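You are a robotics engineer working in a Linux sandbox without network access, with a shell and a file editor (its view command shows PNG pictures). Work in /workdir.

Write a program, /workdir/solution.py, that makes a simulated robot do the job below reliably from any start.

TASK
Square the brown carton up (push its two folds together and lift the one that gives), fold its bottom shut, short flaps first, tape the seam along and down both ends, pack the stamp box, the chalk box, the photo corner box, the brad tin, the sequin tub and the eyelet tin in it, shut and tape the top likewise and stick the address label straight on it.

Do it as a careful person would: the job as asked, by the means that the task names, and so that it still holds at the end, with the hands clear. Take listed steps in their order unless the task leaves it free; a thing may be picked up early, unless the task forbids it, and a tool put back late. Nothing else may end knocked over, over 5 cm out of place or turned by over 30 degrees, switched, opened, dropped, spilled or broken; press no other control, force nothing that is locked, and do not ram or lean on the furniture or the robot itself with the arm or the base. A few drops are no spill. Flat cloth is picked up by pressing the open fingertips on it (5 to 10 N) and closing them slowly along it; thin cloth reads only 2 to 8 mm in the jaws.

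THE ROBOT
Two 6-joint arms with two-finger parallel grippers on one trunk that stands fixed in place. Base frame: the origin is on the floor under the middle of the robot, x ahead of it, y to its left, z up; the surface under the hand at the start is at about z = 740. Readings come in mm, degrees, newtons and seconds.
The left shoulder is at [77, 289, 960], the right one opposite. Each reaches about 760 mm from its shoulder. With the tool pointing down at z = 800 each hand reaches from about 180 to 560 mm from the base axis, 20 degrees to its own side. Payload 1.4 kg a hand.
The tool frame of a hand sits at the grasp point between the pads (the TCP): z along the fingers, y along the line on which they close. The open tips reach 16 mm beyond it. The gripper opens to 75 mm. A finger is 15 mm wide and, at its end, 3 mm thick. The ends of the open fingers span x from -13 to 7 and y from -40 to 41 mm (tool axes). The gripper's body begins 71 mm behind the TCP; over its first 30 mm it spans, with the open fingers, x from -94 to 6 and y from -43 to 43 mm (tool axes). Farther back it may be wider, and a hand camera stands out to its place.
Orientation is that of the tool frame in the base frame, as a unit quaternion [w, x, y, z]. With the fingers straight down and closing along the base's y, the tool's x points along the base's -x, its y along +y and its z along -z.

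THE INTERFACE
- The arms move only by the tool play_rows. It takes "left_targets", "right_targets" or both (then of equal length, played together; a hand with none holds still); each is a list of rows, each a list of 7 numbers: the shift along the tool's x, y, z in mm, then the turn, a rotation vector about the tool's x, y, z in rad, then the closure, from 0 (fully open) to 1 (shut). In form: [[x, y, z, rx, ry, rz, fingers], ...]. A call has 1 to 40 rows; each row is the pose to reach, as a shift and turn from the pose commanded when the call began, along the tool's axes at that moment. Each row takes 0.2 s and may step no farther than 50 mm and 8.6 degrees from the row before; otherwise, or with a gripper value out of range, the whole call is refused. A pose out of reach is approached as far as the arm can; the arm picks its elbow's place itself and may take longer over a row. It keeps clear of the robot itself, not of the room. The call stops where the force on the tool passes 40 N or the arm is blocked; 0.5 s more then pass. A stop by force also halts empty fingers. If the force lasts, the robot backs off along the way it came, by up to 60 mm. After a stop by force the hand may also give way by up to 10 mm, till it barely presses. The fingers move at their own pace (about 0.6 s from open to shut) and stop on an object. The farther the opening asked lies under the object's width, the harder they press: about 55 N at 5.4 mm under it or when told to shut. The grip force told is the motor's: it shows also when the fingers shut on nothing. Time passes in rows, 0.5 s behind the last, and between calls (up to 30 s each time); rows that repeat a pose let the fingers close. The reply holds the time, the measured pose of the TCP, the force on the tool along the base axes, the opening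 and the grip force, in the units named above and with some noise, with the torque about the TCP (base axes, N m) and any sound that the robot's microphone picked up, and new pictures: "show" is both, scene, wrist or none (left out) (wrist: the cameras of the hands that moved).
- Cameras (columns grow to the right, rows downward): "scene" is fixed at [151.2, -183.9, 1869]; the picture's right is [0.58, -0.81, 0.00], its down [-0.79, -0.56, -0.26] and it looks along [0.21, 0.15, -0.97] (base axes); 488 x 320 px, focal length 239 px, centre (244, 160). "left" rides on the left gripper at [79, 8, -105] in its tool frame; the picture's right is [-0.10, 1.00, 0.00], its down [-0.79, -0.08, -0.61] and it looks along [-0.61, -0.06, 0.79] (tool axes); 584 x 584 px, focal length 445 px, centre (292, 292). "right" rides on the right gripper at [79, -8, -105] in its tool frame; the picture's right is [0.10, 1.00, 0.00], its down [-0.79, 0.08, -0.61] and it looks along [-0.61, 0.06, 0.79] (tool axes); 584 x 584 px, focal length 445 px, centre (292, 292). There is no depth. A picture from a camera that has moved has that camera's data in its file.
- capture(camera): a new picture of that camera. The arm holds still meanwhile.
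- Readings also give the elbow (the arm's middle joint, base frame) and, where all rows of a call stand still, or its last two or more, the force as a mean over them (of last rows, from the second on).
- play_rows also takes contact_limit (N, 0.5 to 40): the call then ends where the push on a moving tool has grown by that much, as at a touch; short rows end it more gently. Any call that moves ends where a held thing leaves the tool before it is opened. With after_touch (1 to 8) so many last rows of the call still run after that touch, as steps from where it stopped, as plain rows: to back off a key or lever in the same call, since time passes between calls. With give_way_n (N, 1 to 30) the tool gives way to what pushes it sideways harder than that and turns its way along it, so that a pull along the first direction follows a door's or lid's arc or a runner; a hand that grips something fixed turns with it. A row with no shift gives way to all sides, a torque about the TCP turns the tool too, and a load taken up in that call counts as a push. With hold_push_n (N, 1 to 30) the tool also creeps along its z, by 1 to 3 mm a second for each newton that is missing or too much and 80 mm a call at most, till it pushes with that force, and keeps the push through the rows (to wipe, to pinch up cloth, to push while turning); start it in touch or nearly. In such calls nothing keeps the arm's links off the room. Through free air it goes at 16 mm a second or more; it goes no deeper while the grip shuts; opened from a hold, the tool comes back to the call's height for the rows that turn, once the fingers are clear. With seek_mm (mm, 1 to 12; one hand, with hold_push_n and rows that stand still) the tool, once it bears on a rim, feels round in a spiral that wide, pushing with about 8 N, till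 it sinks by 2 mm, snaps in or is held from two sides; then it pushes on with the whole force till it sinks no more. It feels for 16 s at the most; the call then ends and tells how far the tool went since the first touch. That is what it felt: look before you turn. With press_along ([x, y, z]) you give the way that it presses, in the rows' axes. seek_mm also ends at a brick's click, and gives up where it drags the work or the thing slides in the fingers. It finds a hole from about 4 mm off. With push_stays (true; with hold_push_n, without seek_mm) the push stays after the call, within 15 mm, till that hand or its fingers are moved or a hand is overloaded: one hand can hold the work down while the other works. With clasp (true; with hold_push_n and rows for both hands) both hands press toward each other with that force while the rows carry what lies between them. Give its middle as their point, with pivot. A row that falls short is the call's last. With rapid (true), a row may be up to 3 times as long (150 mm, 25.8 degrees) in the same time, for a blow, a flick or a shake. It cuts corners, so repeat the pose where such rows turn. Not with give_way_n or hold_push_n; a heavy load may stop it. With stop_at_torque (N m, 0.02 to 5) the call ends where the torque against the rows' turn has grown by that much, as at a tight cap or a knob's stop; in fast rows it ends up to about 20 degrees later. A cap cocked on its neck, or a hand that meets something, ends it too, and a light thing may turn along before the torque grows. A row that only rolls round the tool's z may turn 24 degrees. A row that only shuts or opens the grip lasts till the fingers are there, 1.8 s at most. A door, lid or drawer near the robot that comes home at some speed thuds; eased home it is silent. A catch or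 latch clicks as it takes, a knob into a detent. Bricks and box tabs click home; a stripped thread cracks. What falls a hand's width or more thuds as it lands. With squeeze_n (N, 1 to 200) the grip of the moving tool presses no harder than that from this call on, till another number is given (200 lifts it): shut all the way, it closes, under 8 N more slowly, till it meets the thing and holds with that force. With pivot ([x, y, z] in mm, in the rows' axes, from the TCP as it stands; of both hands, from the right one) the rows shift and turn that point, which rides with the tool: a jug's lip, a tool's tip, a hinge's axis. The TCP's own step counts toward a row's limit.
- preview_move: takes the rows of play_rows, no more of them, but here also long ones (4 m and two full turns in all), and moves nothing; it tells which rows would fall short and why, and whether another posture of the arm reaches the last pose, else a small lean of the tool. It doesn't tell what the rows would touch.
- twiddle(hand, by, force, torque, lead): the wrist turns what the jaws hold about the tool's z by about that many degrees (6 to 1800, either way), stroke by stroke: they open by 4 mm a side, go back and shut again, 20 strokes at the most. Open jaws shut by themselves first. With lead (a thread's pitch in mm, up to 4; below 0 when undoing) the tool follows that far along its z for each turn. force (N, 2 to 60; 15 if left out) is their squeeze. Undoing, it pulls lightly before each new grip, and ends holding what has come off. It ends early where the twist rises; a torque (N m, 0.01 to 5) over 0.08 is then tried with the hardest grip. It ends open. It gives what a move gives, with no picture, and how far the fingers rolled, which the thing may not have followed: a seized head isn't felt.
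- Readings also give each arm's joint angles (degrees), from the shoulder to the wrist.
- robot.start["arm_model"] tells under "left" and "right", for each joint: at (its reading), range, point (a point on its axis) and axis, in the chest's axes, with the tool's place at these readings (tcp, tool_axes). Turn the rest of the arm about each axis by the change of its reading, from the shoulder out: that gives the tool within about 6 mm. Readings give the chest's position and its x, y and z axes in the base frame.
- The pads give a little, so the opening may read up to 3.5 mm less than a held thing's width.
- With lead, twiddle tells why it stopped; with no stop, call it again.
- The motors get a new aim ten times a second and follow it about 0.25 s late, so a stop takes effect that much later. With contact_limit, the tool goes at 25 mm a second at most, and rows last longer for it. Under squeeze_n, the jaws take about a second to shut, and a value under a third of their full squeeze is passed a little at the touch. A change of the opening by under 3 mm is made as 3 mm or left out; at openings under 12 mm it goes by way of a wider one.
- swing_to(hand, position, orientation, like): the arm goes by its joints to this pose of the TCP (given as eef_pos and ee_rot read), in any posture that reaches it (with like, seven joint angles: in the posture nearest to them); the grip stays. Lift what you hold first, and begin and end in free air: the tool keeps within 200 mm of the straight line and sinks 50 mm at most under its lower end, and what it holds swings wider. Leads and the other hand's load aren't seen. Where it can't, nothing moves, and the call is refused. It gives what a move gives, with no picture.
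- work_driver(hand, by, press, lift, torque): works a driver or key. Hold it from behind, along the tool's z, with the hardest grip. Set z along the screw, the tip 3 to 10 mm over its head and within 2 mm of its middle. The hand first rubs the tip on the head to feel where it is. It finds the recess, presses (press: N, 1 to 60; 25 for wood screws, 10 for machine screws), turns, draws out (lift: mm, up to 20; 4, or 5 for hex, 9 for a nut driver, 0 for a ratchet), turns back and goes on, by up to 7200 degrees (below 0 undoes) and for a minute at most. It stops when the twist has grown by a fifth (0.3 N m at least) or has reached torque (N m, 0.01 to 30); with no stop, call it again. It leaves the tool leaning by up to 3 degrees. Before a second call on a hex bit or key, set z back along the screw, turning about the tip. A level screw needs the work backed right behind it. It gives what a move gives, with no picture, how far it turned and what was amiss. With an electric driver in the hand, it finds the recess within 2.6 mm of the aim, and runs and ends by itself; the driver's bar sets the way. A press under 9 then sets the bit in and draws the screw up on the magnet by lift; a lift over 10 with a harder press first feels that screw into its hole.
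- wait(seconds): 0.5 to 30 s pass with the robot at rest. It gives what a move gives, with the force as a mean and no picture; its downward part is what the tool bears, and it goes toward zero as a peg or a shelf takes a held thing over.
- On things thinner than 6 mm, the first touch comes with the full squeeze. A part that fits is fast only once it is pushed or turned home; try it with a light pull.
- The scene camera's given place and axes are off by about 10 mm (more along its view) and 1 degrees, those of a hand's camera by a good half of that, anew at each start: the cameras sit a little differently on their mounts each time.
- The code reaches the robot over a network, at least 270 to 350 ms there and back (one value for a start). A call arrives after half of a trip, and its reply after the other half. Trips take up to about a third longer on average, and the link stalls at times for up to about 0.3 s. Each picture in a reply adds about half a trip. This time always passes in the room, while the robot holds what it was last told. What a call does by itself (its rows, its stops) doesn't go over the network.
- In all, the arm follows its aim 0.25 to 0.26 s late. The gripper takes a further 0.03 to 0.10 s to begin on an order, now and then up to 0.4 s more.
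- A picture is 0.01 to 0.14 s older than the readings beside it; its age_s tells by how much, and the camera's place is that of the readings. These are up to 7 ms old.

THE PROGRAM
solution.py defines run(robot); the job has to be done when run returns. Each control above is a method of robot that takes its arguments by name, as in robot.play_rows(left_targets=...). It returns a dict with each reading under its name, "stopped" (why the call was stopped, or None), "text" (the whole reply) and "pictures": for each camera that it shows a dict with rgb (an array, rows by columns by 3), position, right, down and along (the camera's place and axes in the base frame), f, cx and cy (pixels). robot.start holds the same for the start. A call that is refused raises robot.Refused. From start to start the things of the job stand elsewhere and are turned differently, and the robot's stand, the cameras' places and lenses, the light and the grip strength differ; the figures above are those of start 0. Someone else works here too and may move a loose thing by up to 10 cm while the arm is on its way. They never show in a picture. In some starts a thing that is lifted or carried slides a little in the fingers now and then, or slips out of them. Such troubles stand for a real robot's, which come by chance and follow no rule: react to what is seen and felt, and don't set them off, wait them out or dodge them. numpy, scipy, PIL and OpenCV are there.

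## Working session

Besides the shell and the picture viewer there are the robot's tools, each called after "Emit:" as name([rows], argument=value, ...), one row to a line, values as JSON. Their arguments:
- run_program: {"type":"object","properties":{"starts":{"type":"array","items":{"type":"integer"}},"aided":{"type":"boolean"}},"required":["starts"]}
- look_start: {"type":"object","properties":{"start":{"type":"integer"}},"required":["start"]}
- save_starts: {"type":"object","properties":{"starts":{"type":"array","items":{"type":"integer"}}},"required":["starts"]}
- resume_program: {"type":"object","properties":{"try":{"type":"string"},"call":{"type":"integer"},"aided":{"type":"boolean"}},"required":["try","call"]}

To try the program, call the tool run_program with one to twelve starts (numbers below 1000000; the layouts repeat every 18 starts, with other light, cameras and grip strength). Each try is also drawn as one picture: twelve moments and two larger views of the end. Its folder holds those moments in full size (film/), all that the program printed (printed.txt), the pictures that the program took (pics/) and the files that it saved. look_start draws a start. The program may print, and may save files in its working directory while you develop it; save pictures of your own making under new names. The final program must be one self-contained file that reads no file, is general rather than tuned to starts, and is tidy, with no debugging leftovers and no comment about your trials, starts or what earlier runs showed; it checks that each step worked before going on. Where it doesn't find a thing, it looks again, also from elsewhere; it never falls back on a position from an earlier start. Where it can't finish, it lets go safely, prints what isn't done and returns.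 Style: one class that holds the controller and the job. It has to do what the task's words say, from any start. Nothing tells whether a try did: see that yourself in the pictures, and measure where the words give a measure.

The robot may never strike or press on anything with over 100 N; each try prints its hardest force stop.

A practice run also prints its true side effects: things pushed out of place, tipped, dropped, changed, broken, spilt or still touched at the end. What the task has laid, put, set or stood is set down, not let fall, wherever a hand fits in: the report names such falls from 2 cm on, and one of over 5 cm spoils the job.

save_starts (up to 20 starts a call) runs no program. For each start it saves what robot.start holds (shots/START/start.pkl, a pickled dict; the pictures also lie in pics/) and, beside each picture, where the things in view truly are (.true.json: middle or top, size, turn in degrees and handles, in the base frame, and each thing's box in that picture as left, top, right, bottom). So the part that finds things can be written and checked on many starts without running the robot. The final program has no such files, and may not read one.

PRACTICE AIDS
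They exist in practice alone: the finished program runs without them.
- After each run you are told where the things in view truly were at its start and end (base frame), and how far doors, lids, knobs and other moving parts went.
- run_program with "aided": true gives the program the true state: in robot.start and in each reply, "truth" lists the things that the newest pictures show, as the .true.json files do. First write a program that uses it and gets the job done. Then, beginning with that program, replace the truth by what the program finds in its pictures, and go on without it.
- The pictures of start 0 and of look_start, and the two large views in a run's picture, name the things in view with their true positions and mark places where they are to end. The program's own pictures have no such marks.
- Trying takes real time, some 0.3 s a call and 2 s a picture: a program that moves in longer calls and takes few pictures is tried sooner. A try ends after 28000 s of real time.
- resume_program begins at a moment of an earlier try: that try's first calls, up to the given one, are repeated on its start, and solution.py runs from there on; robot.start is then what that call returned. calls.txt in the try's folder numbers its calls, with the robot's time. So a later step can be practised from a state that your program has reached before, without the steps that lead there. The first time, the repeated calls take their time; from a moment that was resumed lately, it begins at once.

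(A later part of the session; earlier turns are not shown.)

```bash
cd /workdir; cat src/c_things.py src/d_motion.py
```

```text
# -------------------------------------------------------------------------- things

def cuboid(*spans):
    return np.array(list(product(*spans)), float)


def drum(x, y, radius, low, high):
    return np.array([vec(x, y, z) + radius * heading(a) for a in range(0, 360, 15) for z in (low, high)])


def placed(parts, x, y, yaw=0.0, z=0.0):
    R = turn(Z, yaw)
    return [part @ R.T + [x, y, z] for part in parts]


# Colours: the least and the most strength of the tint, and its direction with a tolerance.
COLOURS = {"mat": (26, 120, 200, 20), "wood": (12, 29, 300, 28), "card": (30.5, 50, 303, 13), "tape": (50, 190, 301, 11),
           "blue": (35, 190, 127, 20), "purple": (35, 190, 60, 18), "lime": (45, 190, 235, 13), "pink": (30, 90, 19, 13),
           "orange": (66, 190, 303, 9), "yellow": (62, 190, 280, 11), "red": (60, 190, 350, 14)}
MAT_TINT = vec(-56, -20.5)
MAT_TOP, MAT_HALF = 741.0, vec(159.5, 219.7)
EDGE_BEFORE_MAT, EDGE_BEYOND_MAT, WALL_BESIDE_MAT = 190.0, 560.0, 580.0

# An item's slot lies along and across the carton's seam. The hand that brings it there faces that way along the seam,
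# with that tilt, and holds it so far behind its middle; only some hands' wrists turn that far.
Item = namedtuple("Item", "colour size slot facing tilt behind hands", defaults=(HANDS,))
ITEMS = {"stamp box": Item("blue", vec(78, 46, 30), (-66, 40), 180, 28, 20, ("right",)),
         "chalk box": Item("purple", vec(72, 50, 22), (-68, -26), 180, 28, 20, ("right",)),
         "photo corner box": Item("lime", vec(62, 40, 34), (6, -26), 0, 8, 0),
         "brad tin": Item("orange", vec(52, 52, 24), (66, 40), 0, 40, 0),
         "sequin tub": Item("pink", vec(44, 44, 38), (6, 40), 0, 8, 0),
         "eyelet tin": Item("yellow", vec(48, 48, 30), (68, -30), 0, 42, 0)}


def is_round(name):
    return ITEMS[name].size[0] == ITEMS[name].size[1]


def item_balls(name):
    half = ITEMS[name].size / 2 - 6
    rim = [half[0] * heading(a)[:2] for a in range(0, 360, 30)] if is_round(name) else cuboid((-1, 0, 1), (-1, 1)) * half[:2]
    return np.array([(x, y, z, 6) for x, y in rim for z in (-half[2], half[2])])


# The tape gun's own frame has its origin in the handle's middle; it lies on its side, with x toward the roller.
GUN_HEIGHT = TABLE + 29
ROLL, ROLLER, GUN_MIDDLE = vec(130, 27, 0), vec(235, -32.5, 0), vec(93.5, 18, 0)
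GUN_PARTS = [cuboid((-59, 69), (-10, 10), (-15, 15)), drum(*ROLL[:2], 37, 24, 26)]
GUN_BALLS = np.array([(x, 0, 0, 20) for x in (-45, -15, 15, 45)]
                     + [(*(ROLL + 30 * heading(a))[:2], z, 27) for a in range(0, 360, 45) for z in (-8, 8)]
                     + [(x, y, z, r) for x, y, r in ((235, -32.5, 14), (222, -15, 11), (205, -12, 18)) for z in (-17, 0, 17)])
GUN_WEIGHT = (4.5, vec(90, 12, 0))

LABEL_HALF, FEEDER_HALF = vec(57, 38), vec(59, 60, 37.5)
LABEL_HEIGHT, FEEDER_BEHIND_LABEL = TABLE + 75, 26.0
LABEL_BALLS = np.array([(x, y, z, 12) for x, z in ((20, 0), (45, -10), (65, -25), (80, -45)) for y in (-28, 0, 28)])
LEAFLET_LEAN, LEAFLET_HALF = 25.0, vec(30, 210, 146)

# The carton: where its middle is, which way its seam runs, how it is tipped (a rotation), the angle between
# its walls, and by how much the flaps at its upper and at its lower end are folded in.
Carton = namedtuple("Carton", "x y yaw tipped skew upper lower")
STANDING, ON_SIDE, ON_END = np.eye(3), turn(X, 90), turn(Y, 90)
OPEN, HALF_SHUT, SHUT, FLAT_SKEW, FLAT_SIZE = np.zeros(4), vec(87, 53, 87, 53), np.full(4, 90.0), 2.0, vec(262, 380)
HINGE_UP, FLAP, CREASE, CARTON_FLOOR = vec(47, 51, 47, 51), 80.0, 42.0, MAT_TOP + 8


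def panels(box):
    """A carton's walls and flaps as blocks. Its sides count from the seam's far end to the left; even ones are short."""
    lean = 80 * heading(box.skew)
    folds = np.array([110 * X - lean, 110 * X + lean, -110 * X + lean, -110 * X - lean])
    spans = np.roll(folds, -1, axis=0) - folds
    blocks = {}
    for side, half in enumerate((80, 110, 80, 110)):
        along = spans[side] / (2 * half)
        out = vec(along[1], -along[0], 0)
        middle = folds[side] + half * along + 2 * out
        blocks[f"wall {side}"] = Block(middle, np.array([out, along, Z]).T, vec(2, half, HINGE_UP[side]))
        for name, up, angle in (("upper", Z, box.upper[side]), ("lower", -Z, box.lower[side])):
            c, s = cos(angle), sin(angle)
            axes = np.array([c * out + s * up, along, c * up - s * out]).T
            blocks[f"{name} {side}"] = Block(middle + HINGE_UP[side] * up + FLAP / 2 * axes[:, 2], axes, vec(2, half - 4, FLAP / 2))
    R = turn(Z, box.yaw) @ box.tipped
    depth = max(np.abs(R[2] @ b.axes) @ b.half - R[2] @ b.centre for b in blocks.values())
    middle = vec(box.x, box.y, MAT_TOP + depth)
    return {"box " + name: Block(middle + R @ b.centre, R @ b.axes, b.half) for name, b in blocks.items()}


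def carton_parts(box):
    """The carton's outline as convex parts."""
    points = {name: corners(block) for name, block in panels(box).items()}
    body = [name for name in points if "wall" in name or getattr(box, name.split()[1])[int(name[-1])] > 89]
    return [np.vstack([points.pop(name) for name in body])] + list(points.values())


def middle_of(box):
    blocks = panels(box)
    return (blocks["box wall 0"].centre + blocks["box wall 2"].centre) / 2


def folded(box, sides, angle):
    return box._replace(upper=np.where(np.isin(range(4), sides), angle, box.upper))


def facing(box, yaw):
    """The same standing carton, told with that end of its seam as the far one which points more nearly a given way."""
    near = yaw + wrap(box.yaw - yaw, 180)
    places = 2 * (cos(near - box.yaw) < 0)
    return box._replace(yaw=near, upper=np.roll(box.upper, places), lower=np.roll(box.lower, places))


def top_of(box):
    return middle_of(box) + 53 * Z


def plan_of(box):
    """The rectangle that a standing carton covers."""
    return Block(top_of(box), turn(Z, box.yaw), vec(114, 84, 0))


def within(block, points):
    """Whether points (x, y) lie over or under a block that lies flat."""
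    return np.all(np.abs((points - block.centre[:2]) @ block.axes[:2, :2]) < block.half[:2], axis=-1)


def yaw_of(block):
    return np.degrees(np.arctan2(block.axes[1, 0], block.axes[0, 0]))


def leaflet_block(x, y, yaw):
    axes = turn(Z, yaw) @ turn(Y, LEAFLET_LEAN)
    return Block(vec(x, y, TABLE) + axes @ (LEAFLET_HALF * [1, 0, 1]), axes, LEAFLET_HALF)


def gun_block(x, y, yaw):
    return Block(vec(x, y, GUN_HEIGHT) + turn(Z, yaw) @ GUN_MIDDLE, turn(Z, yaw), vec(154, 63, 29))


def gun_place(block):
    return vec(*(block.centre - block.axes @ GUN_MIDDLE)[:2], yaw_of(block))


def footprint_balls(block):
    """Points along the rim of a block that lies flat, at the height of the table."""
    rim = [(a, b, 0) for a, b in cuboid(np.linspace(-1, 1, 9), np.linspace(-1, 1, 9)) if max(abs(a), abs(b)) == 1]
    return np.array([(x, y, TABLE + 10, 0) for x, y, _ in block.centre + (rim * block.half) @ block.axes.T])


# ---------------------------------------------------------------------- the joints

# A joint comes to rest behind its command, and yields to a load in its servo and in its gear (N mm per rad).
FRICTION_LAG = np.radians([0.28, 0.05, 1.05, 1.2, 1.0, 0.85])
DROOP = np.radians([0.0, -0.17, -0.18, 0.0, 0.0, 0.0])
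BACKLASH = np.radians([0.12, 0.1, 0.04, 0.19, 0.2, 0.13])
SERVO_STIFFNESS = vec(80, 80, 80, 10, 10, 10) * 1000
GEAR_STIFFNESS = vec(570, 570, 570, 130, 130, 130) * 1000
LONGEST_LEAD = 62.0
NO_PUSH = np.zeros(3)

# What a hand is told: the TCP's place and axes, the closure, and the force that it is to exert.
Aim = namedtuple("Aim", "p R grip push", defaults=(None,) * 4)
# What a hand holds, in the tool frame: the thing's own origin and axes, its balls, its weight and where that acts.
Held = namedtuple("Held", "name width origin axes balls weight centre")
NOTHING = Held(None, 0.0, np.zeros(3), np.eye(3), NO_BALLS, 0.0, np.zeros(3))


def lag_limit(q):
    """How far a command leads a moving joint; the shoulder's friction grows with the arm's reach."""
    lever = 5.4 * UPPER_ARM * np.sin(q[1]) + 3.7 * (FOREARM @ [np.cos(q[1] + q[2]), np.sin(q[1] + q[2])] + 20)
    return FRICTION_LAG + BACKLASH + np.radians([0, abs(lever) / 1000, 0, 0, 0, 0])


def flap_aim(box, side, angle, R, radius, off=0.0, push=0.0):
    """Shut fingertips on the outer face of a carton's upper flap that is folded by an angle."""
    flap = panels(folded(box, [side], angle))[f"box upper {side}"]
    return Aim(tip_at(flap.centre + flap.axes @ vec(4 + off, 0, radius - FLAP / 2), R), R, 1.0, -push * flap.axes[:, 0])


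class Trouble(Exception):
    """A step of the job has failed."""


class NoWay(Trouble):
    """A hand cannot get to a pose, and has not moved."""


class Job:
    """The controller of both arms and the steps of the job."""

    def __init__(self, robot):
        self.robot = robot
        self.reading = dict(robot.start)
        self.random = np.random.default_rng(0)
        self.arm = dict(RATED)
        self.command = {hand: self.joints(hand) for hand in HANDS}
        self.lag = {hand: np.zeros(6) for hand in HANDS}
        self.trim = {hand: np.zeros(6) for hand in HANDS}
        self.held = {hand: NOTHING for hand in HANDS}
        self.contact = {hand: FINGERTIP for hand in HANDS}
        self.aim = {hand: Aim(*self.pose(hand), 0.0, NO_PUSH) for hand in HANDS}
        self.blocks = {"table": Block(vec(500, 0, TABLE - 100), np.eye(3), vec(900, 1500, 100))}
        self.mount, self.blind, self.cast = {}, {}, {}
        self.doubts, self.grasps, self.wariness, self.drop = None, 0, 0.0, None
        self.mat = self.box = self.gun_home = self.label = self.taping_place = None
        self.steering = np.zeros(3)

    # ---------------------------------------------------------------- readings

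    def read_pose(self, hand):
        w, x, y, z = self.reading[hand + "_ee_rot"]
        return vec(*self.reading[hand + "_eef_pos"]), Rotation.from_quat([x, y, z, w]).as_matrix()

    def joints(self, hand):
        """The motors' angles; the tool's pose tells them more finely than their own readings."""
        q = inverse(RATED[hand], *self.read_pose(hand))[0]
        told = np.array(self.reading[hand + "_joint angles"])[[0, 1, 3, 4, 5, 6]] - [0, 0, 90, 0, 90, 0]
        told = np.radians(told * ([-1, 1, 1, 1, 1, -1] if hand == "left" else [1, 1, 1, 1, -1, 1]))
        return q if np.abs(q - told).max() < 0.004 else told

    def flex(self, hand, q):
        """How far the links sag behind the motors under their own weight and a held thing's."""
        weight, centre = self.held[hand][-2:]
        own = torques(RATED[hand], q, vec(-20, 0, -90), -8 * Z) * [0, 0, 0, 1, 1, 1] + [0, 9000 * np.sin(q[1]), 0, 0, 0, 0]
        return (own + torques(RATED[hand], q, centre, -weight * Z)) / GEAR_STIFFNESS

    def links(self, hand):
        q = self.joints(hand)
        return q + self.flex(hand, q) - BACKLASH * np.clip(self.lag[hand] / lag_limit(q), -1, 1)

    def pose(self, hand):
        """Where the tool truly is, as far as the calibration tells."""
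        return forward(self.arm[hand], self.links(hand))[:2]

    def touch_point(self, hand):
        p, R = self.pose(hand)
        return p + R @ self.contact[hand]

    def miss(self, hand):
        """From where the tool's point of contact is aimed to where it is."""
        aim = self.aim[hand]
        return self.touch_point(hand) - aim.p - aim.R @ self.contact[hand]

    def width(self, hand):
        return self.reading[hand + "_width"]

    def busy(self, hand):
        return bool(self.held[hand].name or self.aim[hand].push.any())

    def has_dropped(self, hand):
        return self.width(hand) < self.held[hand].width - 8

    def heard(self, sound):
        return any(sound in line for line in self.reading["text"].splitlines() if line.startswith("heard"))

    def note(self, reply):
        self.reading.update(reply)
        return reply

    def pause(self, seconds):
        for _ in range(int(np.ceil(seconds / 30))):
            self.note(self.robot.wait(seconds=min(seconds, 30)))

    # ------------------------------------------------------------------ motion

    def give(self, hand, q, lag, push):
        """The share of a push for which the command may lead the tool without counting as blocked, and that lead."""
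        p, _, points, axes = forward(self.arm[hand], q)
        shares, shift = np.linspace(1, 0, 21), torques(self.arm[hand], q, self.contact[hand], push) / SERVO_STIFFNESS
        lengths = np.linalg.norm((lag + np.outer(shares, shift)) @ cross(axes, p - points), axis=1)
        share = shares[np.argmax(lengths < LONGEST_LEAD + 3.3 * np.linalg.norm(push))]
        return share, share * shift

    def lead(self, hand, q, lag, push):
        """The command that brings the links to q against their friction, the held load and a push."""
        weight, centre = self.held[hand][-2:]
        bear = torques(self.arm[hand], q, centre, weight * Z) / SERVO_STIFFNESS
        return q - self.flex(hand, q) + lag + DROOP + self.trim[hand] + bear + self.give(hand, q, lag, push)[1]

    def anchor(self, hand):
        """Takes the place where a free hand has come to rest as its aim, so that the next move makes up for the miss."""
        q = self.links(hand)
        self.aim[hand] = Aim(*self.pose(hand), *self.aim[hand][2:])
        miss = self.command[hand] - self.lead(hand, q, self.lag[hand], self.aim[hand].push)
        self.trim[hand] = np.clip(self.trim[hand] + miss, -0.03, 0.03)

    def adopt(self, hand, command):
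        self.command[hand] = command
        self.lag[hand] = np.clip(command - self.joints(hand), -lag_limit(command), lag_limit(command))
        self.trim[hand] = np.zeros(6)
        self.aim[hand] = Aim(*self.pose(hand), self.aim[hand].grip, NO_PUSH)

    def commands(self, hand, path):
        """The command, the lag and the aim of each row of a path, after those of the present."""
        arm, lag = self.arm[hand], self.lag[hand]
        rows, before = [(self.command[hand], lag, self.aim[hand])], inverse(arm, *self.aim[hand][:2])[0]
        for aim in path:
            q, room = inverse(arm, aim.p, aim.R)
            if room < -2 or gap_to_robot(arm, arm_balls(arm, q, hand_balls(aim.grip))) < -19:
                raise NoWay(f"the {hand} hand cannot reach {np.round(aim.p)}")
            lag = np.clip(lag + 5 * (q - before), -lag_limit(q), lag_limit(q))
            rows.append((np.clip(self.lead(hand, q, lag, aim.push), *(JOINT_RANGE + [0.01, -0.01]).T), lag, aim))
            before = q
        return rows

    @staticmethod
    def split_long_rows(rows):
        split = {hand: own[:1] for hand, own in rows.items()}
        for i in range(1, len(next(iter(rows.values())))):
            parts = 1
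            for hand, own in rows.items():
                (pa, Ra), (pb, Rb) = (forward(RATED[hand], own[k][0])[:2] for k in (i - 1, i))
                parts = max(parts, int(max(np.linalg.norm(pb - pa) / 47, angle_between(Ra, Rb) / 8.1)) + 1)
            for (hand, own), k in product(rows.items(), range(1, parts + 1)):
                split[hand].append((own[i - 1][0] + (own[i][0] - own[i - 1][0]) * k / parts, *own[i][1:]))
        return split

    def play(self, paths, **options):
        """Plays aims, one a row, leading each joint by its friction and its load."""
        rows = self.split_long_rows({hand: self.commands(hand, path) for hand, path in paths.items()})
        for first in range(1, len(next(iter(rows.values()))), 40):
            targets = {}
            for hand, own in rows.items():
                p0, R0 = forward(RATED[hand], self.command[hand])[:2]
                poses = [(*forward(RATED[hand], command)[:2], aim.grip) for command, _, aim in own[first:first + 40]]
                targets[hand + "_targets"] = [[*(p - p0) @ R0, *rotvec(R0.T @ R), grip] for p, R, grip in poses]
            try:
                reply = self.note(self.robot.play_rows(**targets, **options))
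            except self.robot.Refused as refusal:
                raise Trouble(f"a move was refused ({refusal})")
            short = re.search(r"out of reach.*?row (\d+)", reply["text"])
            stop = reply["stopped"] or short and "a pose was out of reach"
            for hand, own in rows.items():
                played = own[first - 1:first + 40]
                self.command[hand], self.lag[hand], self.aim[hand] = played[-1]
                if stop:
                    self.recover_command(hand, played[int(short[1]) - 1:][:2] if short else played)
            if stop:
                self.wariness += 4 * bool(short)
                for hand in HANDS if "now the measured one" in reply["text"] else ():
                    self.adopt(hand, self.joints(hand))
                raise Trouble(f"a move was stopped ({stop})")
            if any(map(self.has_dropped, HANDS)):
                raise Trouble("a thing has slipped out of the fingers")

    def recover_command(self, hand, played):
        """After a stop the command lies on the rows' line, as far along as the tool got."""
        here = self.read_pose(hand)

        def distance(row):
            p, R = forward(RATED[hand], row[0])[:2]
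            return np.hypot(np.linalg.norm(p - here[0]), angle_between(R, here[1]))
        line = [(a[0] + part * (b[0] - a[0]), b[2]) for a, b in zip(played, played[1:]) for part in np.linspace(0, 1, 25)]
        command, self.aim[hand] = min(line, key=distance)
        self.adopt(hand, command)

    def affirm(self, hand):
        """Tells a free hand its command outright; rows only add to it, and a stop leaves it a little in doubt."""
        p, R = forward(RATED[hand], self.command[hand])[:2]
        with suppress(self.robot.Refused):
            self.note(self.robot.swing_to(hand=hand, position=list(p), orientation=list(np.roll(Rotation.from_matrix(R).as_quat(), 1)),
                                          like=self.reading[hand + "_joint angles"]))

    def move(self, ways, speed=150.0, rest=1, arcs=False, exact=False, **options):
        """Moves each hand through its waypoints (the fields of Aim; None keeps a value), all hands together.

        The way between two waypoints is straight, or with arcs straight in the joints' angles.
        With exact, the hands begin in free air and make up for what they have missed so far.
        """
        for hand in ways if exact else ():
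            self.anchor(hand)
        now, paths = {hand: self.aim[hand] for hand in ways}, {hand: [] for hand in ways}
        for i in range(max(len(way) for way in ways.values())):
            goal, steps = {}, 1
            for hand, way in ways.items():
                a = now[hand]
                b = goal[hand] = Aim(*(old if new is None else new for old, new in zip(a, Aim(*way[min(i, len(way) - 1)]))))
                length = max(np.linalg.norm(b.p - a.p), 5 * angle_between(b.R, a.R) * min(1.0, speed / 100))
                steps = max(steps, int(np.ceil(max(length / (0.2 * speed), np.linalg.norm(b.push - a.push) / 3))))
            for hand in ways:
                a, b, arm = now[hand], goal[hand], self.arm[hand]
                qa, qb, twist = inverse(arm, a.p, a.R)[0], inverse(arm, b.p, b.R)[0], np.degrees(rotvec(b.R @ a.R.T))
                for part in np.arange(1, steps + 1) / steps:
                    straight = a.p + part * (b.p - a.p), turn(twist, part) @ a.R
                    pose = forward(arm, qa + part * (qb - qa))[:2] if arcs and part < 1 else straight
                    paths[hand].append(Aim(*pose, b.grip, a.push + part * (b.push - a.push)))
            now = goal
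        self.play({hand: path + path[-1:] * rest for hand, path in paths.items()}, **options)

    def go(self, hand, *waypoints, **options):
        self.move({hand: waypoints}, **options)

    def both(self, *stages, **options):
        """Moves the hands together through stages, each of which holds the left one's aim and the right one's."""
        self.move(dict(zip(HANDS, zip(*stages))), **options)

    def grip(self, hand, closure, **options):
        self.go(hand, Aim(grip=closure), rest=5, **options)

    # -------------------------------------------------------------- free space

    def body(self, hand):
        aim = self.aim[hand]
        tool = np.vstack([hand_balls(aim.grip), self.held[hand].balls])
        return arm_balls(self.arm[hand], inverse(self.arm[hand], aim.p, aim.R)[0], tool)

    def obstacles(self, ignore=()):
        return stacked([block for name, block in self.blocks.items() if not name.startswith(ignore)])

    def gauge(self, hand, grip, ignore=(), alone=False):
        """A function of a hand's joint angles that gives its gaps: to things, to the robot and, unless alone, to the other arm.

        The robot itself keeps the bare arms apart by their commands; a load hangs less surely than a hand.
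        """
        other, bare, blocks = OTHER[hand], len(hand_balls(grip)), self.obstacles(ignore)
        own, load = np.vstack([hand_balls(grip), self.held[hand].balls]), slice(bare, -len(ARM_RADII))
        theirs, led = self.body(other), arm_balls(RATED[other], self.command[other], hand_balls(self.aim[other].grip))

        def gaps(q):
            balls = arm_balls(self.arm[hand], q, own)
            found = [gap_to_blocks(balls, blocks), outreach(q) - 50, gap_to_robot(self.arm[hand], balls) - self.wariness]
            if not alone:
                found += [gap_between(balls, theirs) - 15, gap_between(np.delete(balls, load, 0), led) - 20 - self.wariness]
                found += [gap_between(balls[load], theirs) - 35] if self.held[hand].name == "gun" else []
            return np.array(found)
        return gaps

    def room(self, hand, grip, ignore=(), alone=False):
        """A function of a hand's pose that tells the room around it; below 0 where it touches or is out of reach."""
        gaps = self.gauge(hand, grip, ignore, alone)

        def room(p, R, *_):
            q, reach = inverse(self.arm[hand], p, R)
            return min(*gaps(q), 3 * reach) if reach > 0 else 3 * reach - 10
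        return room

    def travel(self, hand, p, R, grip=None, speed=200.0):
        """Takes a hand through free air to a pose, round whatever is in the way; its fingers open only there."""
        arm, now = self.arm[hand], self.aim[hand]
        grip = now.grip if grip is None else grip
        start, (goal, reach) = inverse(arm, now.p, now.R)[0], inverse(arm, p, R)
        if reach < 0:
            raise NoWay(f"the {hand} hand cannot reach {np.round(p)}")
        gaps = self.gauge(hand, now.grip)
        way = find_way(start, goal, gaps, self.random, 22) or find_way(start, goal, gaps, self.random, 11)
        if way is None:
            raise NoWay(f"the {hand} hand finds no way to {np.round(p)}")
        self.trim[hand] = np.zeros(6)
        waypoints = [Aim(*forward(arm, q)[:2], max(grip, now.grip), NO_PUSH) for q in way[1:]]
        self.go(hand, *waypoints, Aim(grip=grip), speed=speed, rest=4 if grip < now.grip else 2, arcs=True)
```

```bash
cd /workdir; cat src/e_look.py
```

```text
    # ------------------------------------------------------------------- sight

    def snap(self, hand):
        picture = self.note(self.robot.capture(camera=hand))["pictures"][hand]
        if hand not in self.mount:
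            p, R = self.read_pose(hand)
            axes = np.column_stack([picture["right"], picture["down"], picture["along"]])
            self.mount[hand] = (np.array(picture["position"]) - p) @ R, R.T @ axes
        lens = picture["f"], picture["cx"], picture["cy"]
        return View(hand, self.links(hand), np.asarray(picture["rgb"]), lens, self.body(OTHER[hand]), {})

    def camera(self, view):
        p, R = forward(self.arm[view.hand], view.q)[:2]
        offset, axes = self.mount[view.hand]
        return p + R @ offset, R @ axes

    def face(self, hand, target, distance, azimuth, elevation):
        """Points a hand's camera at a target, as nearly from the wished direction as the room allows."""
        room, offset = self.room(hand, 0.0), self.mount[hand][0]

        def pose(x):
            ray = turn(Z, x[0]) @ vec(cos(x[1]), 0, -sin(x[1]))
            R = turn(ray, x[3]) @ down(x[0], 61 - x[1])
            return target - x[2] * ray - R @ offset, R

        def score(x):
            return min(room(*pose(x)), 35) - 0.3 * np.hypot(x[0] - azimuth, x[1] - elevation) - 0.05 * np.hypot(x[2] - distance, x[3])
        for swing in (0, 15, -15):
            with suppress(NoWay):
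                return self.travel(hand, *pose(climb(score, (azimuth + swing, elevation, distance, 0), (20, 15, 30, 30), self.random, 15)[0]), 0.0)
        raise NoWay(f"the {hand} camera cannot be turned to {np.round(target)}")

    def look(self, hand, *sight):
        self.face(hand, *sight)
        return self.snap(hand)

    def mask(self, view, colours):
        """The pixels of a view that have one of the colours."""
        if not view.masks:
            red, blue, bright = tints(view.rgb)
            red, blue = red - self.cast[view.hand][0], blue - self.cast[view.hand][1]
            strength, direction = np.hypot(red, blue), np.degrees(np.arctan2(blue, red))
            for name, (least, most, way, tolerance) in COLOURS.items():
                view.masks[name] = (strength > least) & (strength < most) & (np.abs(wrap(direction - way)) < tolerance) & (bright > 25)
            lit = np.percentile(bright[~self.blind[view.hand]], 75)
            view.masks["paper"] = (strength < 9) & (bright > 0.68 * lit)
            view.masks["slate"] = (strength < 14) & (bright < 0.48 * lit)
            view.masks["glare"] = view.rgb.min(axis=2) > 247
        return np.any([view.masks[name] for name in colours], axis=0)

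    def redness_at(self, view, points, normals):
        """The red tint at some points of surfaces; nan where the view does not show them."""
        eye, axes = self.camera(view)
        (f, cx, cy), seen = view.lens, (points - eye) @ axes
        where = (seen[:, :2] / seen[:, 2:] * f + [cx - 0.5, cy - 0.5]).T[::-1]
        red = np.where(self.blind[view.hand], np.nan, tints(view.rgb)[0])
        rays = (points - eye) / np.linalg.norm(seen, axis=1)[:, None]
        shown = ((rays * normals).sum(axis=1) < -0.2) & self.unhidden(view, rays, ("box", "leaflet", "gun", "feeder", *ITEMS)) & (seen[:, 2] > 0)
        return np.where(shown, ndimage.map_coordinates(red, where, order=0, cval=np.nan), np.nan)

    def unhidden(self, view, rays, ignore):
        """Which rays of a view meet neither the robot nor a known thing other than those to ignore."""
        eye = self.camera(view)[0]
        blocks = [b for name, b in self.blocks.items() if not name.startswith(ignore + ("table", "wall"))] + ROBOT_BLOCKS[:1]
        balls = view.other[:, :3] - eye
        distance = np.linalg.norm(balls, axis=1)
        past_arm = rays @ balls.T < np.sqrt(np.maximum(distance ** 2 - (view.other[:, 3] + 8) ** 2, 0))
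        return (outside(rays, eye, [corners(block) for block in blocks]) > 0.004) & (past_arm.all(axis=1) | ("arm" in ignore))

    def footprint(self, views, colours, height, ignore):
        """Where the pixels of some colours lie if they are at a height, and the area that each stands for."""
        points, areas = [], []
        for view in views:
            eye, axes = self.camera(view)
            pixels = np.argwhere((self.mask(view, colours) & ~self.blind[view.hand])[::3, ::3])[:, ::-1] * 3.0
            rays = rays_of(view, pixels) @ axes.T
            rays = rays[(rays[:, 2] < -0.3) & self.unhidden(view, rays, ignore)]
            distance = (height - eye[2]) / rays[:, 2]
            points.append((eye + rays * distance[:, None])[:, :2])
            areas.append((3 * distance / view.lens[0]) ** 2)
        return np.vstack(points), np.concatenate(areas)

    def spot(self, views, colours, height, size, ignore):
        """The place on the table where the views show most of some colours within a patch of that size."""
        points, areas = self.footprint(views, colours, height, ignore)
        cells = np.arange(self.mat[0] - EDGE_BEFORE_MAT - 10, 850, 8.0), np.arange(self.mat[1] - WALL_BESIDE_MAT, 900, 8.0)
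        votes = ndimage.gaussian_filter(np.histogram2d(*points.T, cells, weights=areas)[0], size / 24, mode="constant")
        return vec(*(edges[i] + 4 for edges, i in zip(cells, np.unravel_index(np.argmax(votes), votes.shape))))

    def evidence(self, view, parts, leeway, colours, ignore):
        """Rays round some parts with how much each speaks for the thing, and rays along the border of its colours.

        Paper is judged only against the table, since the room behind it is white too.
        """
        eye, axes = self.camera(view)
        mask = ndimage.binary_opening(ndimage.binary_closing(self.mask(view, colours), iterations=2))
        grid = np.argwhere(~self.blind[view.hand][::3, ::3])[:, ::-1] * 3
        slack = leeway / np.linalg.norm(np.vstack(parts).mean(axis=0) - eye)

        def nearby(pixels):
            rays = rays_of(view, pixels) @ axes.T
            keep = outside(rays, eye, [np.vstack(parts)]) < slack
            if "paper" in colours:
                keep &= rays[:, 2] * (self.mat[0] + EDGE_BEYOND_MAT - eye[0]) < rays[:, 0] * (TABLE - eye[2])
            keep[keep] = self.unhidden(view, rays[keep], ignore)
            return pixels[keep], rays[keep]
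        pixels, rays = nearby(grid)
        some = self.random.permutation(len(rays))[:2000]
        u, v = pixels[some].T
        bare = self.mask(view, [name for name in ("wood", "mat") if name not in colours])
        votes = np.where(mask[v, u], 1, np.where(bare[v, u], -1, np.where(self.mask(view, ["glare"])[v, u], 0, -0.2)))
        edge = nearby(border(view.rgb, mask, ~self.blind[view.hand], 1500, self.random)[0])[1][:300]
        return eye, rays[some], votes * np.sqrt(len(rays) / max(len(some), 1)), edge

    def fit(self, views, shape, starts, spread, colours, ignore, leeway=25.0):
        """Fits the outline of a shape, a function from parameters to convex parts, to the views.

        Gives the parameters, and how well the outline and the colours agree, from 0 to 1.
        """
        seen = [self.evidence(view, shape(starts[0]), leeway + 2 * spread[0], colours, ignore) for view in views]
        seen = sorted(seen, key=lambda sight: -np.maximum(sight[2], 0).sum())[:5]

        def overlap(x):
            parts, strangeness = shape(x), (((x - np.array(starts)) / spread) ** 2).sum(axis=1).min()
            return sum(votes @ np.clip(0.5 - 100 * outside(rays, eye, parts), 0, 1) for eye, rays, votes, _ in seen) - strangeness

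        def misses(x):
            parts = shape(x)
            return np.concatenate([445 * outside(edge, eye, parts) for eye, _, _, edge in seen])
        best = best_climb(overlap, starts, spread, self.random, 4 + 2 * len(spread), 25)[0]
        best = settle(misses, best, np.array(spread) / 10, (4, 3, 2, 1.5, 1.5))
        beyond = np.concatenate([outside(rays, eye, shape(best)) * np.linalg.norm(shape(best)[0][0] - eye) for eye, rays, _, _ in seen])
        votes = np.concatenate([sight[2] for sight in seen])
        right, wrong = votes[(votes > 0) & (beyond < 1)], votes[np.where(votes > 0, (beyond > 1) & (beyond < leeway), beyond < -1)]
        return best, right.sum() / (right.sum() + np.abs(wrong).sum() + 20)

    # ------------------------------------------------------------- calibration

    def survey(self):
        """Views of the whole table from postures that turn every joint, with the hands high above it."""
        self.blocks["unknown near"] = Block(vec(500, 0, 800), np.eye(3), vec(400, 900, 60))
        self.blocks["unknown far"] = Block(vec(750, 0, 900), np.eye(3), vec(200, 900, 150))
        outer, inner = sorted(HANDS, key=lambda hand: -SIDE[hand] * self.aim[hand].p[1])
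        views = []
        self.rest(outer)
        for hand in (inner, outer):
            postures = np.radians(SURVEY_POSTURES) * ([-1, 1, 1, 1, -1, -1] if hand == "left" else 1)
            poses = [forward(RATED[hand], q)[:2] for q in postures]
            poses += [(vec(x, SIDE[hand] * y, z), down(SIDE[hand] * yaw, tilt)) for x, y, z, yaw, tilt in SURVEY_SIDES]
            for pose in poses:
                self.travel(hand, *pose, 0.0)
                views.append(self.snap(hand))
        del self.blocks["unknown near"], self.blocks["unknown far"]
        return views

    def rest(self, hand):
        place = vec(260, SIDE[hand] * 340, 965)
        if not self.busy(hand) and np.linalg.norm(self.aim[hand].p - place) > 15:
            self.travel(hand, place, down(0, -5))

    def meet_camera(self, hand, views):
        """Learns a camera's colour cast and what its gripper hides; gives the rays to the open fingertips."""
        red, blue, bright = np.array([tints(view.rgb) for view in views]).transpose(1, 0, 2, 3)
        green = (red < -35) & (blue < -5) & (bright > 50)
        if green.sum() < 5000:
            raise Trouble("the cutting mat is not in sight")
        self.cast[hand] = vec(np.median(red[green]), np.median(blue[green])) - MAT_TINT
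        peak = np.sort(bright, axis=0)[-2]
        patches = ndimage.label(ndimage.binary_opening(peak < 0.56 * np.median(peak[:200])))[0]
        gripper = np.isin(patches, patches[-60:][patches[-60:] > 0])
        self.blind[hand] = ndimage.binary_dilation(gripper, iterations=3)
        tips = []
        for first in (90, 292):
            v, u = np.nonzero(gripper[:, first:first + 202])
            tips.append((first + u[v < v.min() + 5].mean(), v[v < v.min() + 5].mean()))
        return rays_of(views[0], np.array(tips))

    def calibrate(self, views):
        """Finds the errors of both arms and cameras, with the places of the mat and the flat carton, from the mat's outline."""
        tips = {hand: self.meet_camera(hand, [view for view in views if view.hand == hand]) for hand in HANDS}
        mounts, edges = dict(self.mount), []
        mat = rectangle_round(self.footprint(views, ["mat"], MAT_TOP, ())[0], 2 * MAT_HALF)
        mat_parts = [cuboid(*np.outer(MAT_HALF, (-1, 1)), (TABLE, MAT_TOP))]
        for view in views:
            green = ndimage.binary_opening(ndimage.binary_closing(self.mask(view, ["mat"]), iterations=3), iterations=2)
            lit = green & (view.rgb[..., 1] > 0.62 * np.median(view.rgb[green, 1] if green.any() else 0))
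            clear = ndimage.binary_dilation(lit, iterations=7) & ~self.blind[view.hand]
            (pixels, normals), (eye, axes) = border(view.rgb, green, clear, 150, self.random), self.camera(view)
            inner, outer = (outside(rays_of(view, pixels + way * normals) @ axes.T, eye, placed(mat_parts, *mat)) for way in (-1, 1))
            edges.append((rays_of(view, pixels), outer > inner))
        card = self.footprint(views, ["card"], MAT_TOP + 10, ())[0]
        flat = rectangle_round(card[np.linalg.norm(card - mat[:2], axis=1) < 260], FLAT_SIZE) - [0, 0, 90]
        flat_parts = carton_parts(Carton(0, 0, 0, ON_SIDE, FLAT_SKEW, OPEN, OPEN))
        flat_parts = [flat_parts[0]] + [np.vstack(flat_parts[i:i + 2]) for i in (1, 3, 5, 7)]

        def misses(x):
            found = []
            for hand, errors in zip(HANDS, x[6:].reshape(2, -1)):
                self.arm[hand] = arm_with_errors(hand, errors[:11])
                offset, axes = self.mount[hand] = mounts[hand][0] + mounts[hand][1] @ errors[11:14], mounts[hand][1] @ turn(errors[14:])
                seen = (OPEN_FINGERTIPS - offset) @ axes
                found += [110 * (seen / np.linalg.norm(seen, axis=1)[:, None] - tips[hand])[:, :2].ravel()] * 16
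            under, over = placed(mat_parts, *x[:3]), placed(flat_parts, *x[3:6])
            for view, (edge, on_rim) in zip(views, edges):
                eye, axes = self.camera(view)
                rays = edge @ axes.T
                found.append(445 * np.where(on_rim, outside(rays, eye, under), outside(rays, eye, over)))
            return np.concatenate(found)
        leeway = np.r_[99, 99, 5, 99, 99, 30, np.tile(USUAL_ERRORS, 2)] / 2.5
        best = settle(misses, np.r_[mat, flat, np.zeros(34)], leeway, (80, 60, 40, 25, 15, 10, 6, 4, 3, 2, 1.5, 1.5))
        agreement = np.mean(np.abs(misses(best)) < 2)
        if agreement < 0.7:
            self.arm, self.mount = dict(RATED), mounts
            raise Trouble("the views of the mat do not agree")
        for hand in HANDS:
            self.anchor(hand)
        self.mat = best[:3]
        self.blocks["wall"] = Block(vec(500, self.mat[1] - WALL_BESIDE_MAT - 100, 1000), np.eye(3), vec(900, 100, 900))
        self.set_box(Carton(*best[3:6], ON_SIDE, FLAT_SKEW, OPEN, OPEN))

    def set_box(self, box):
        self.box = box
        self.blocks.update(panels(box))
```

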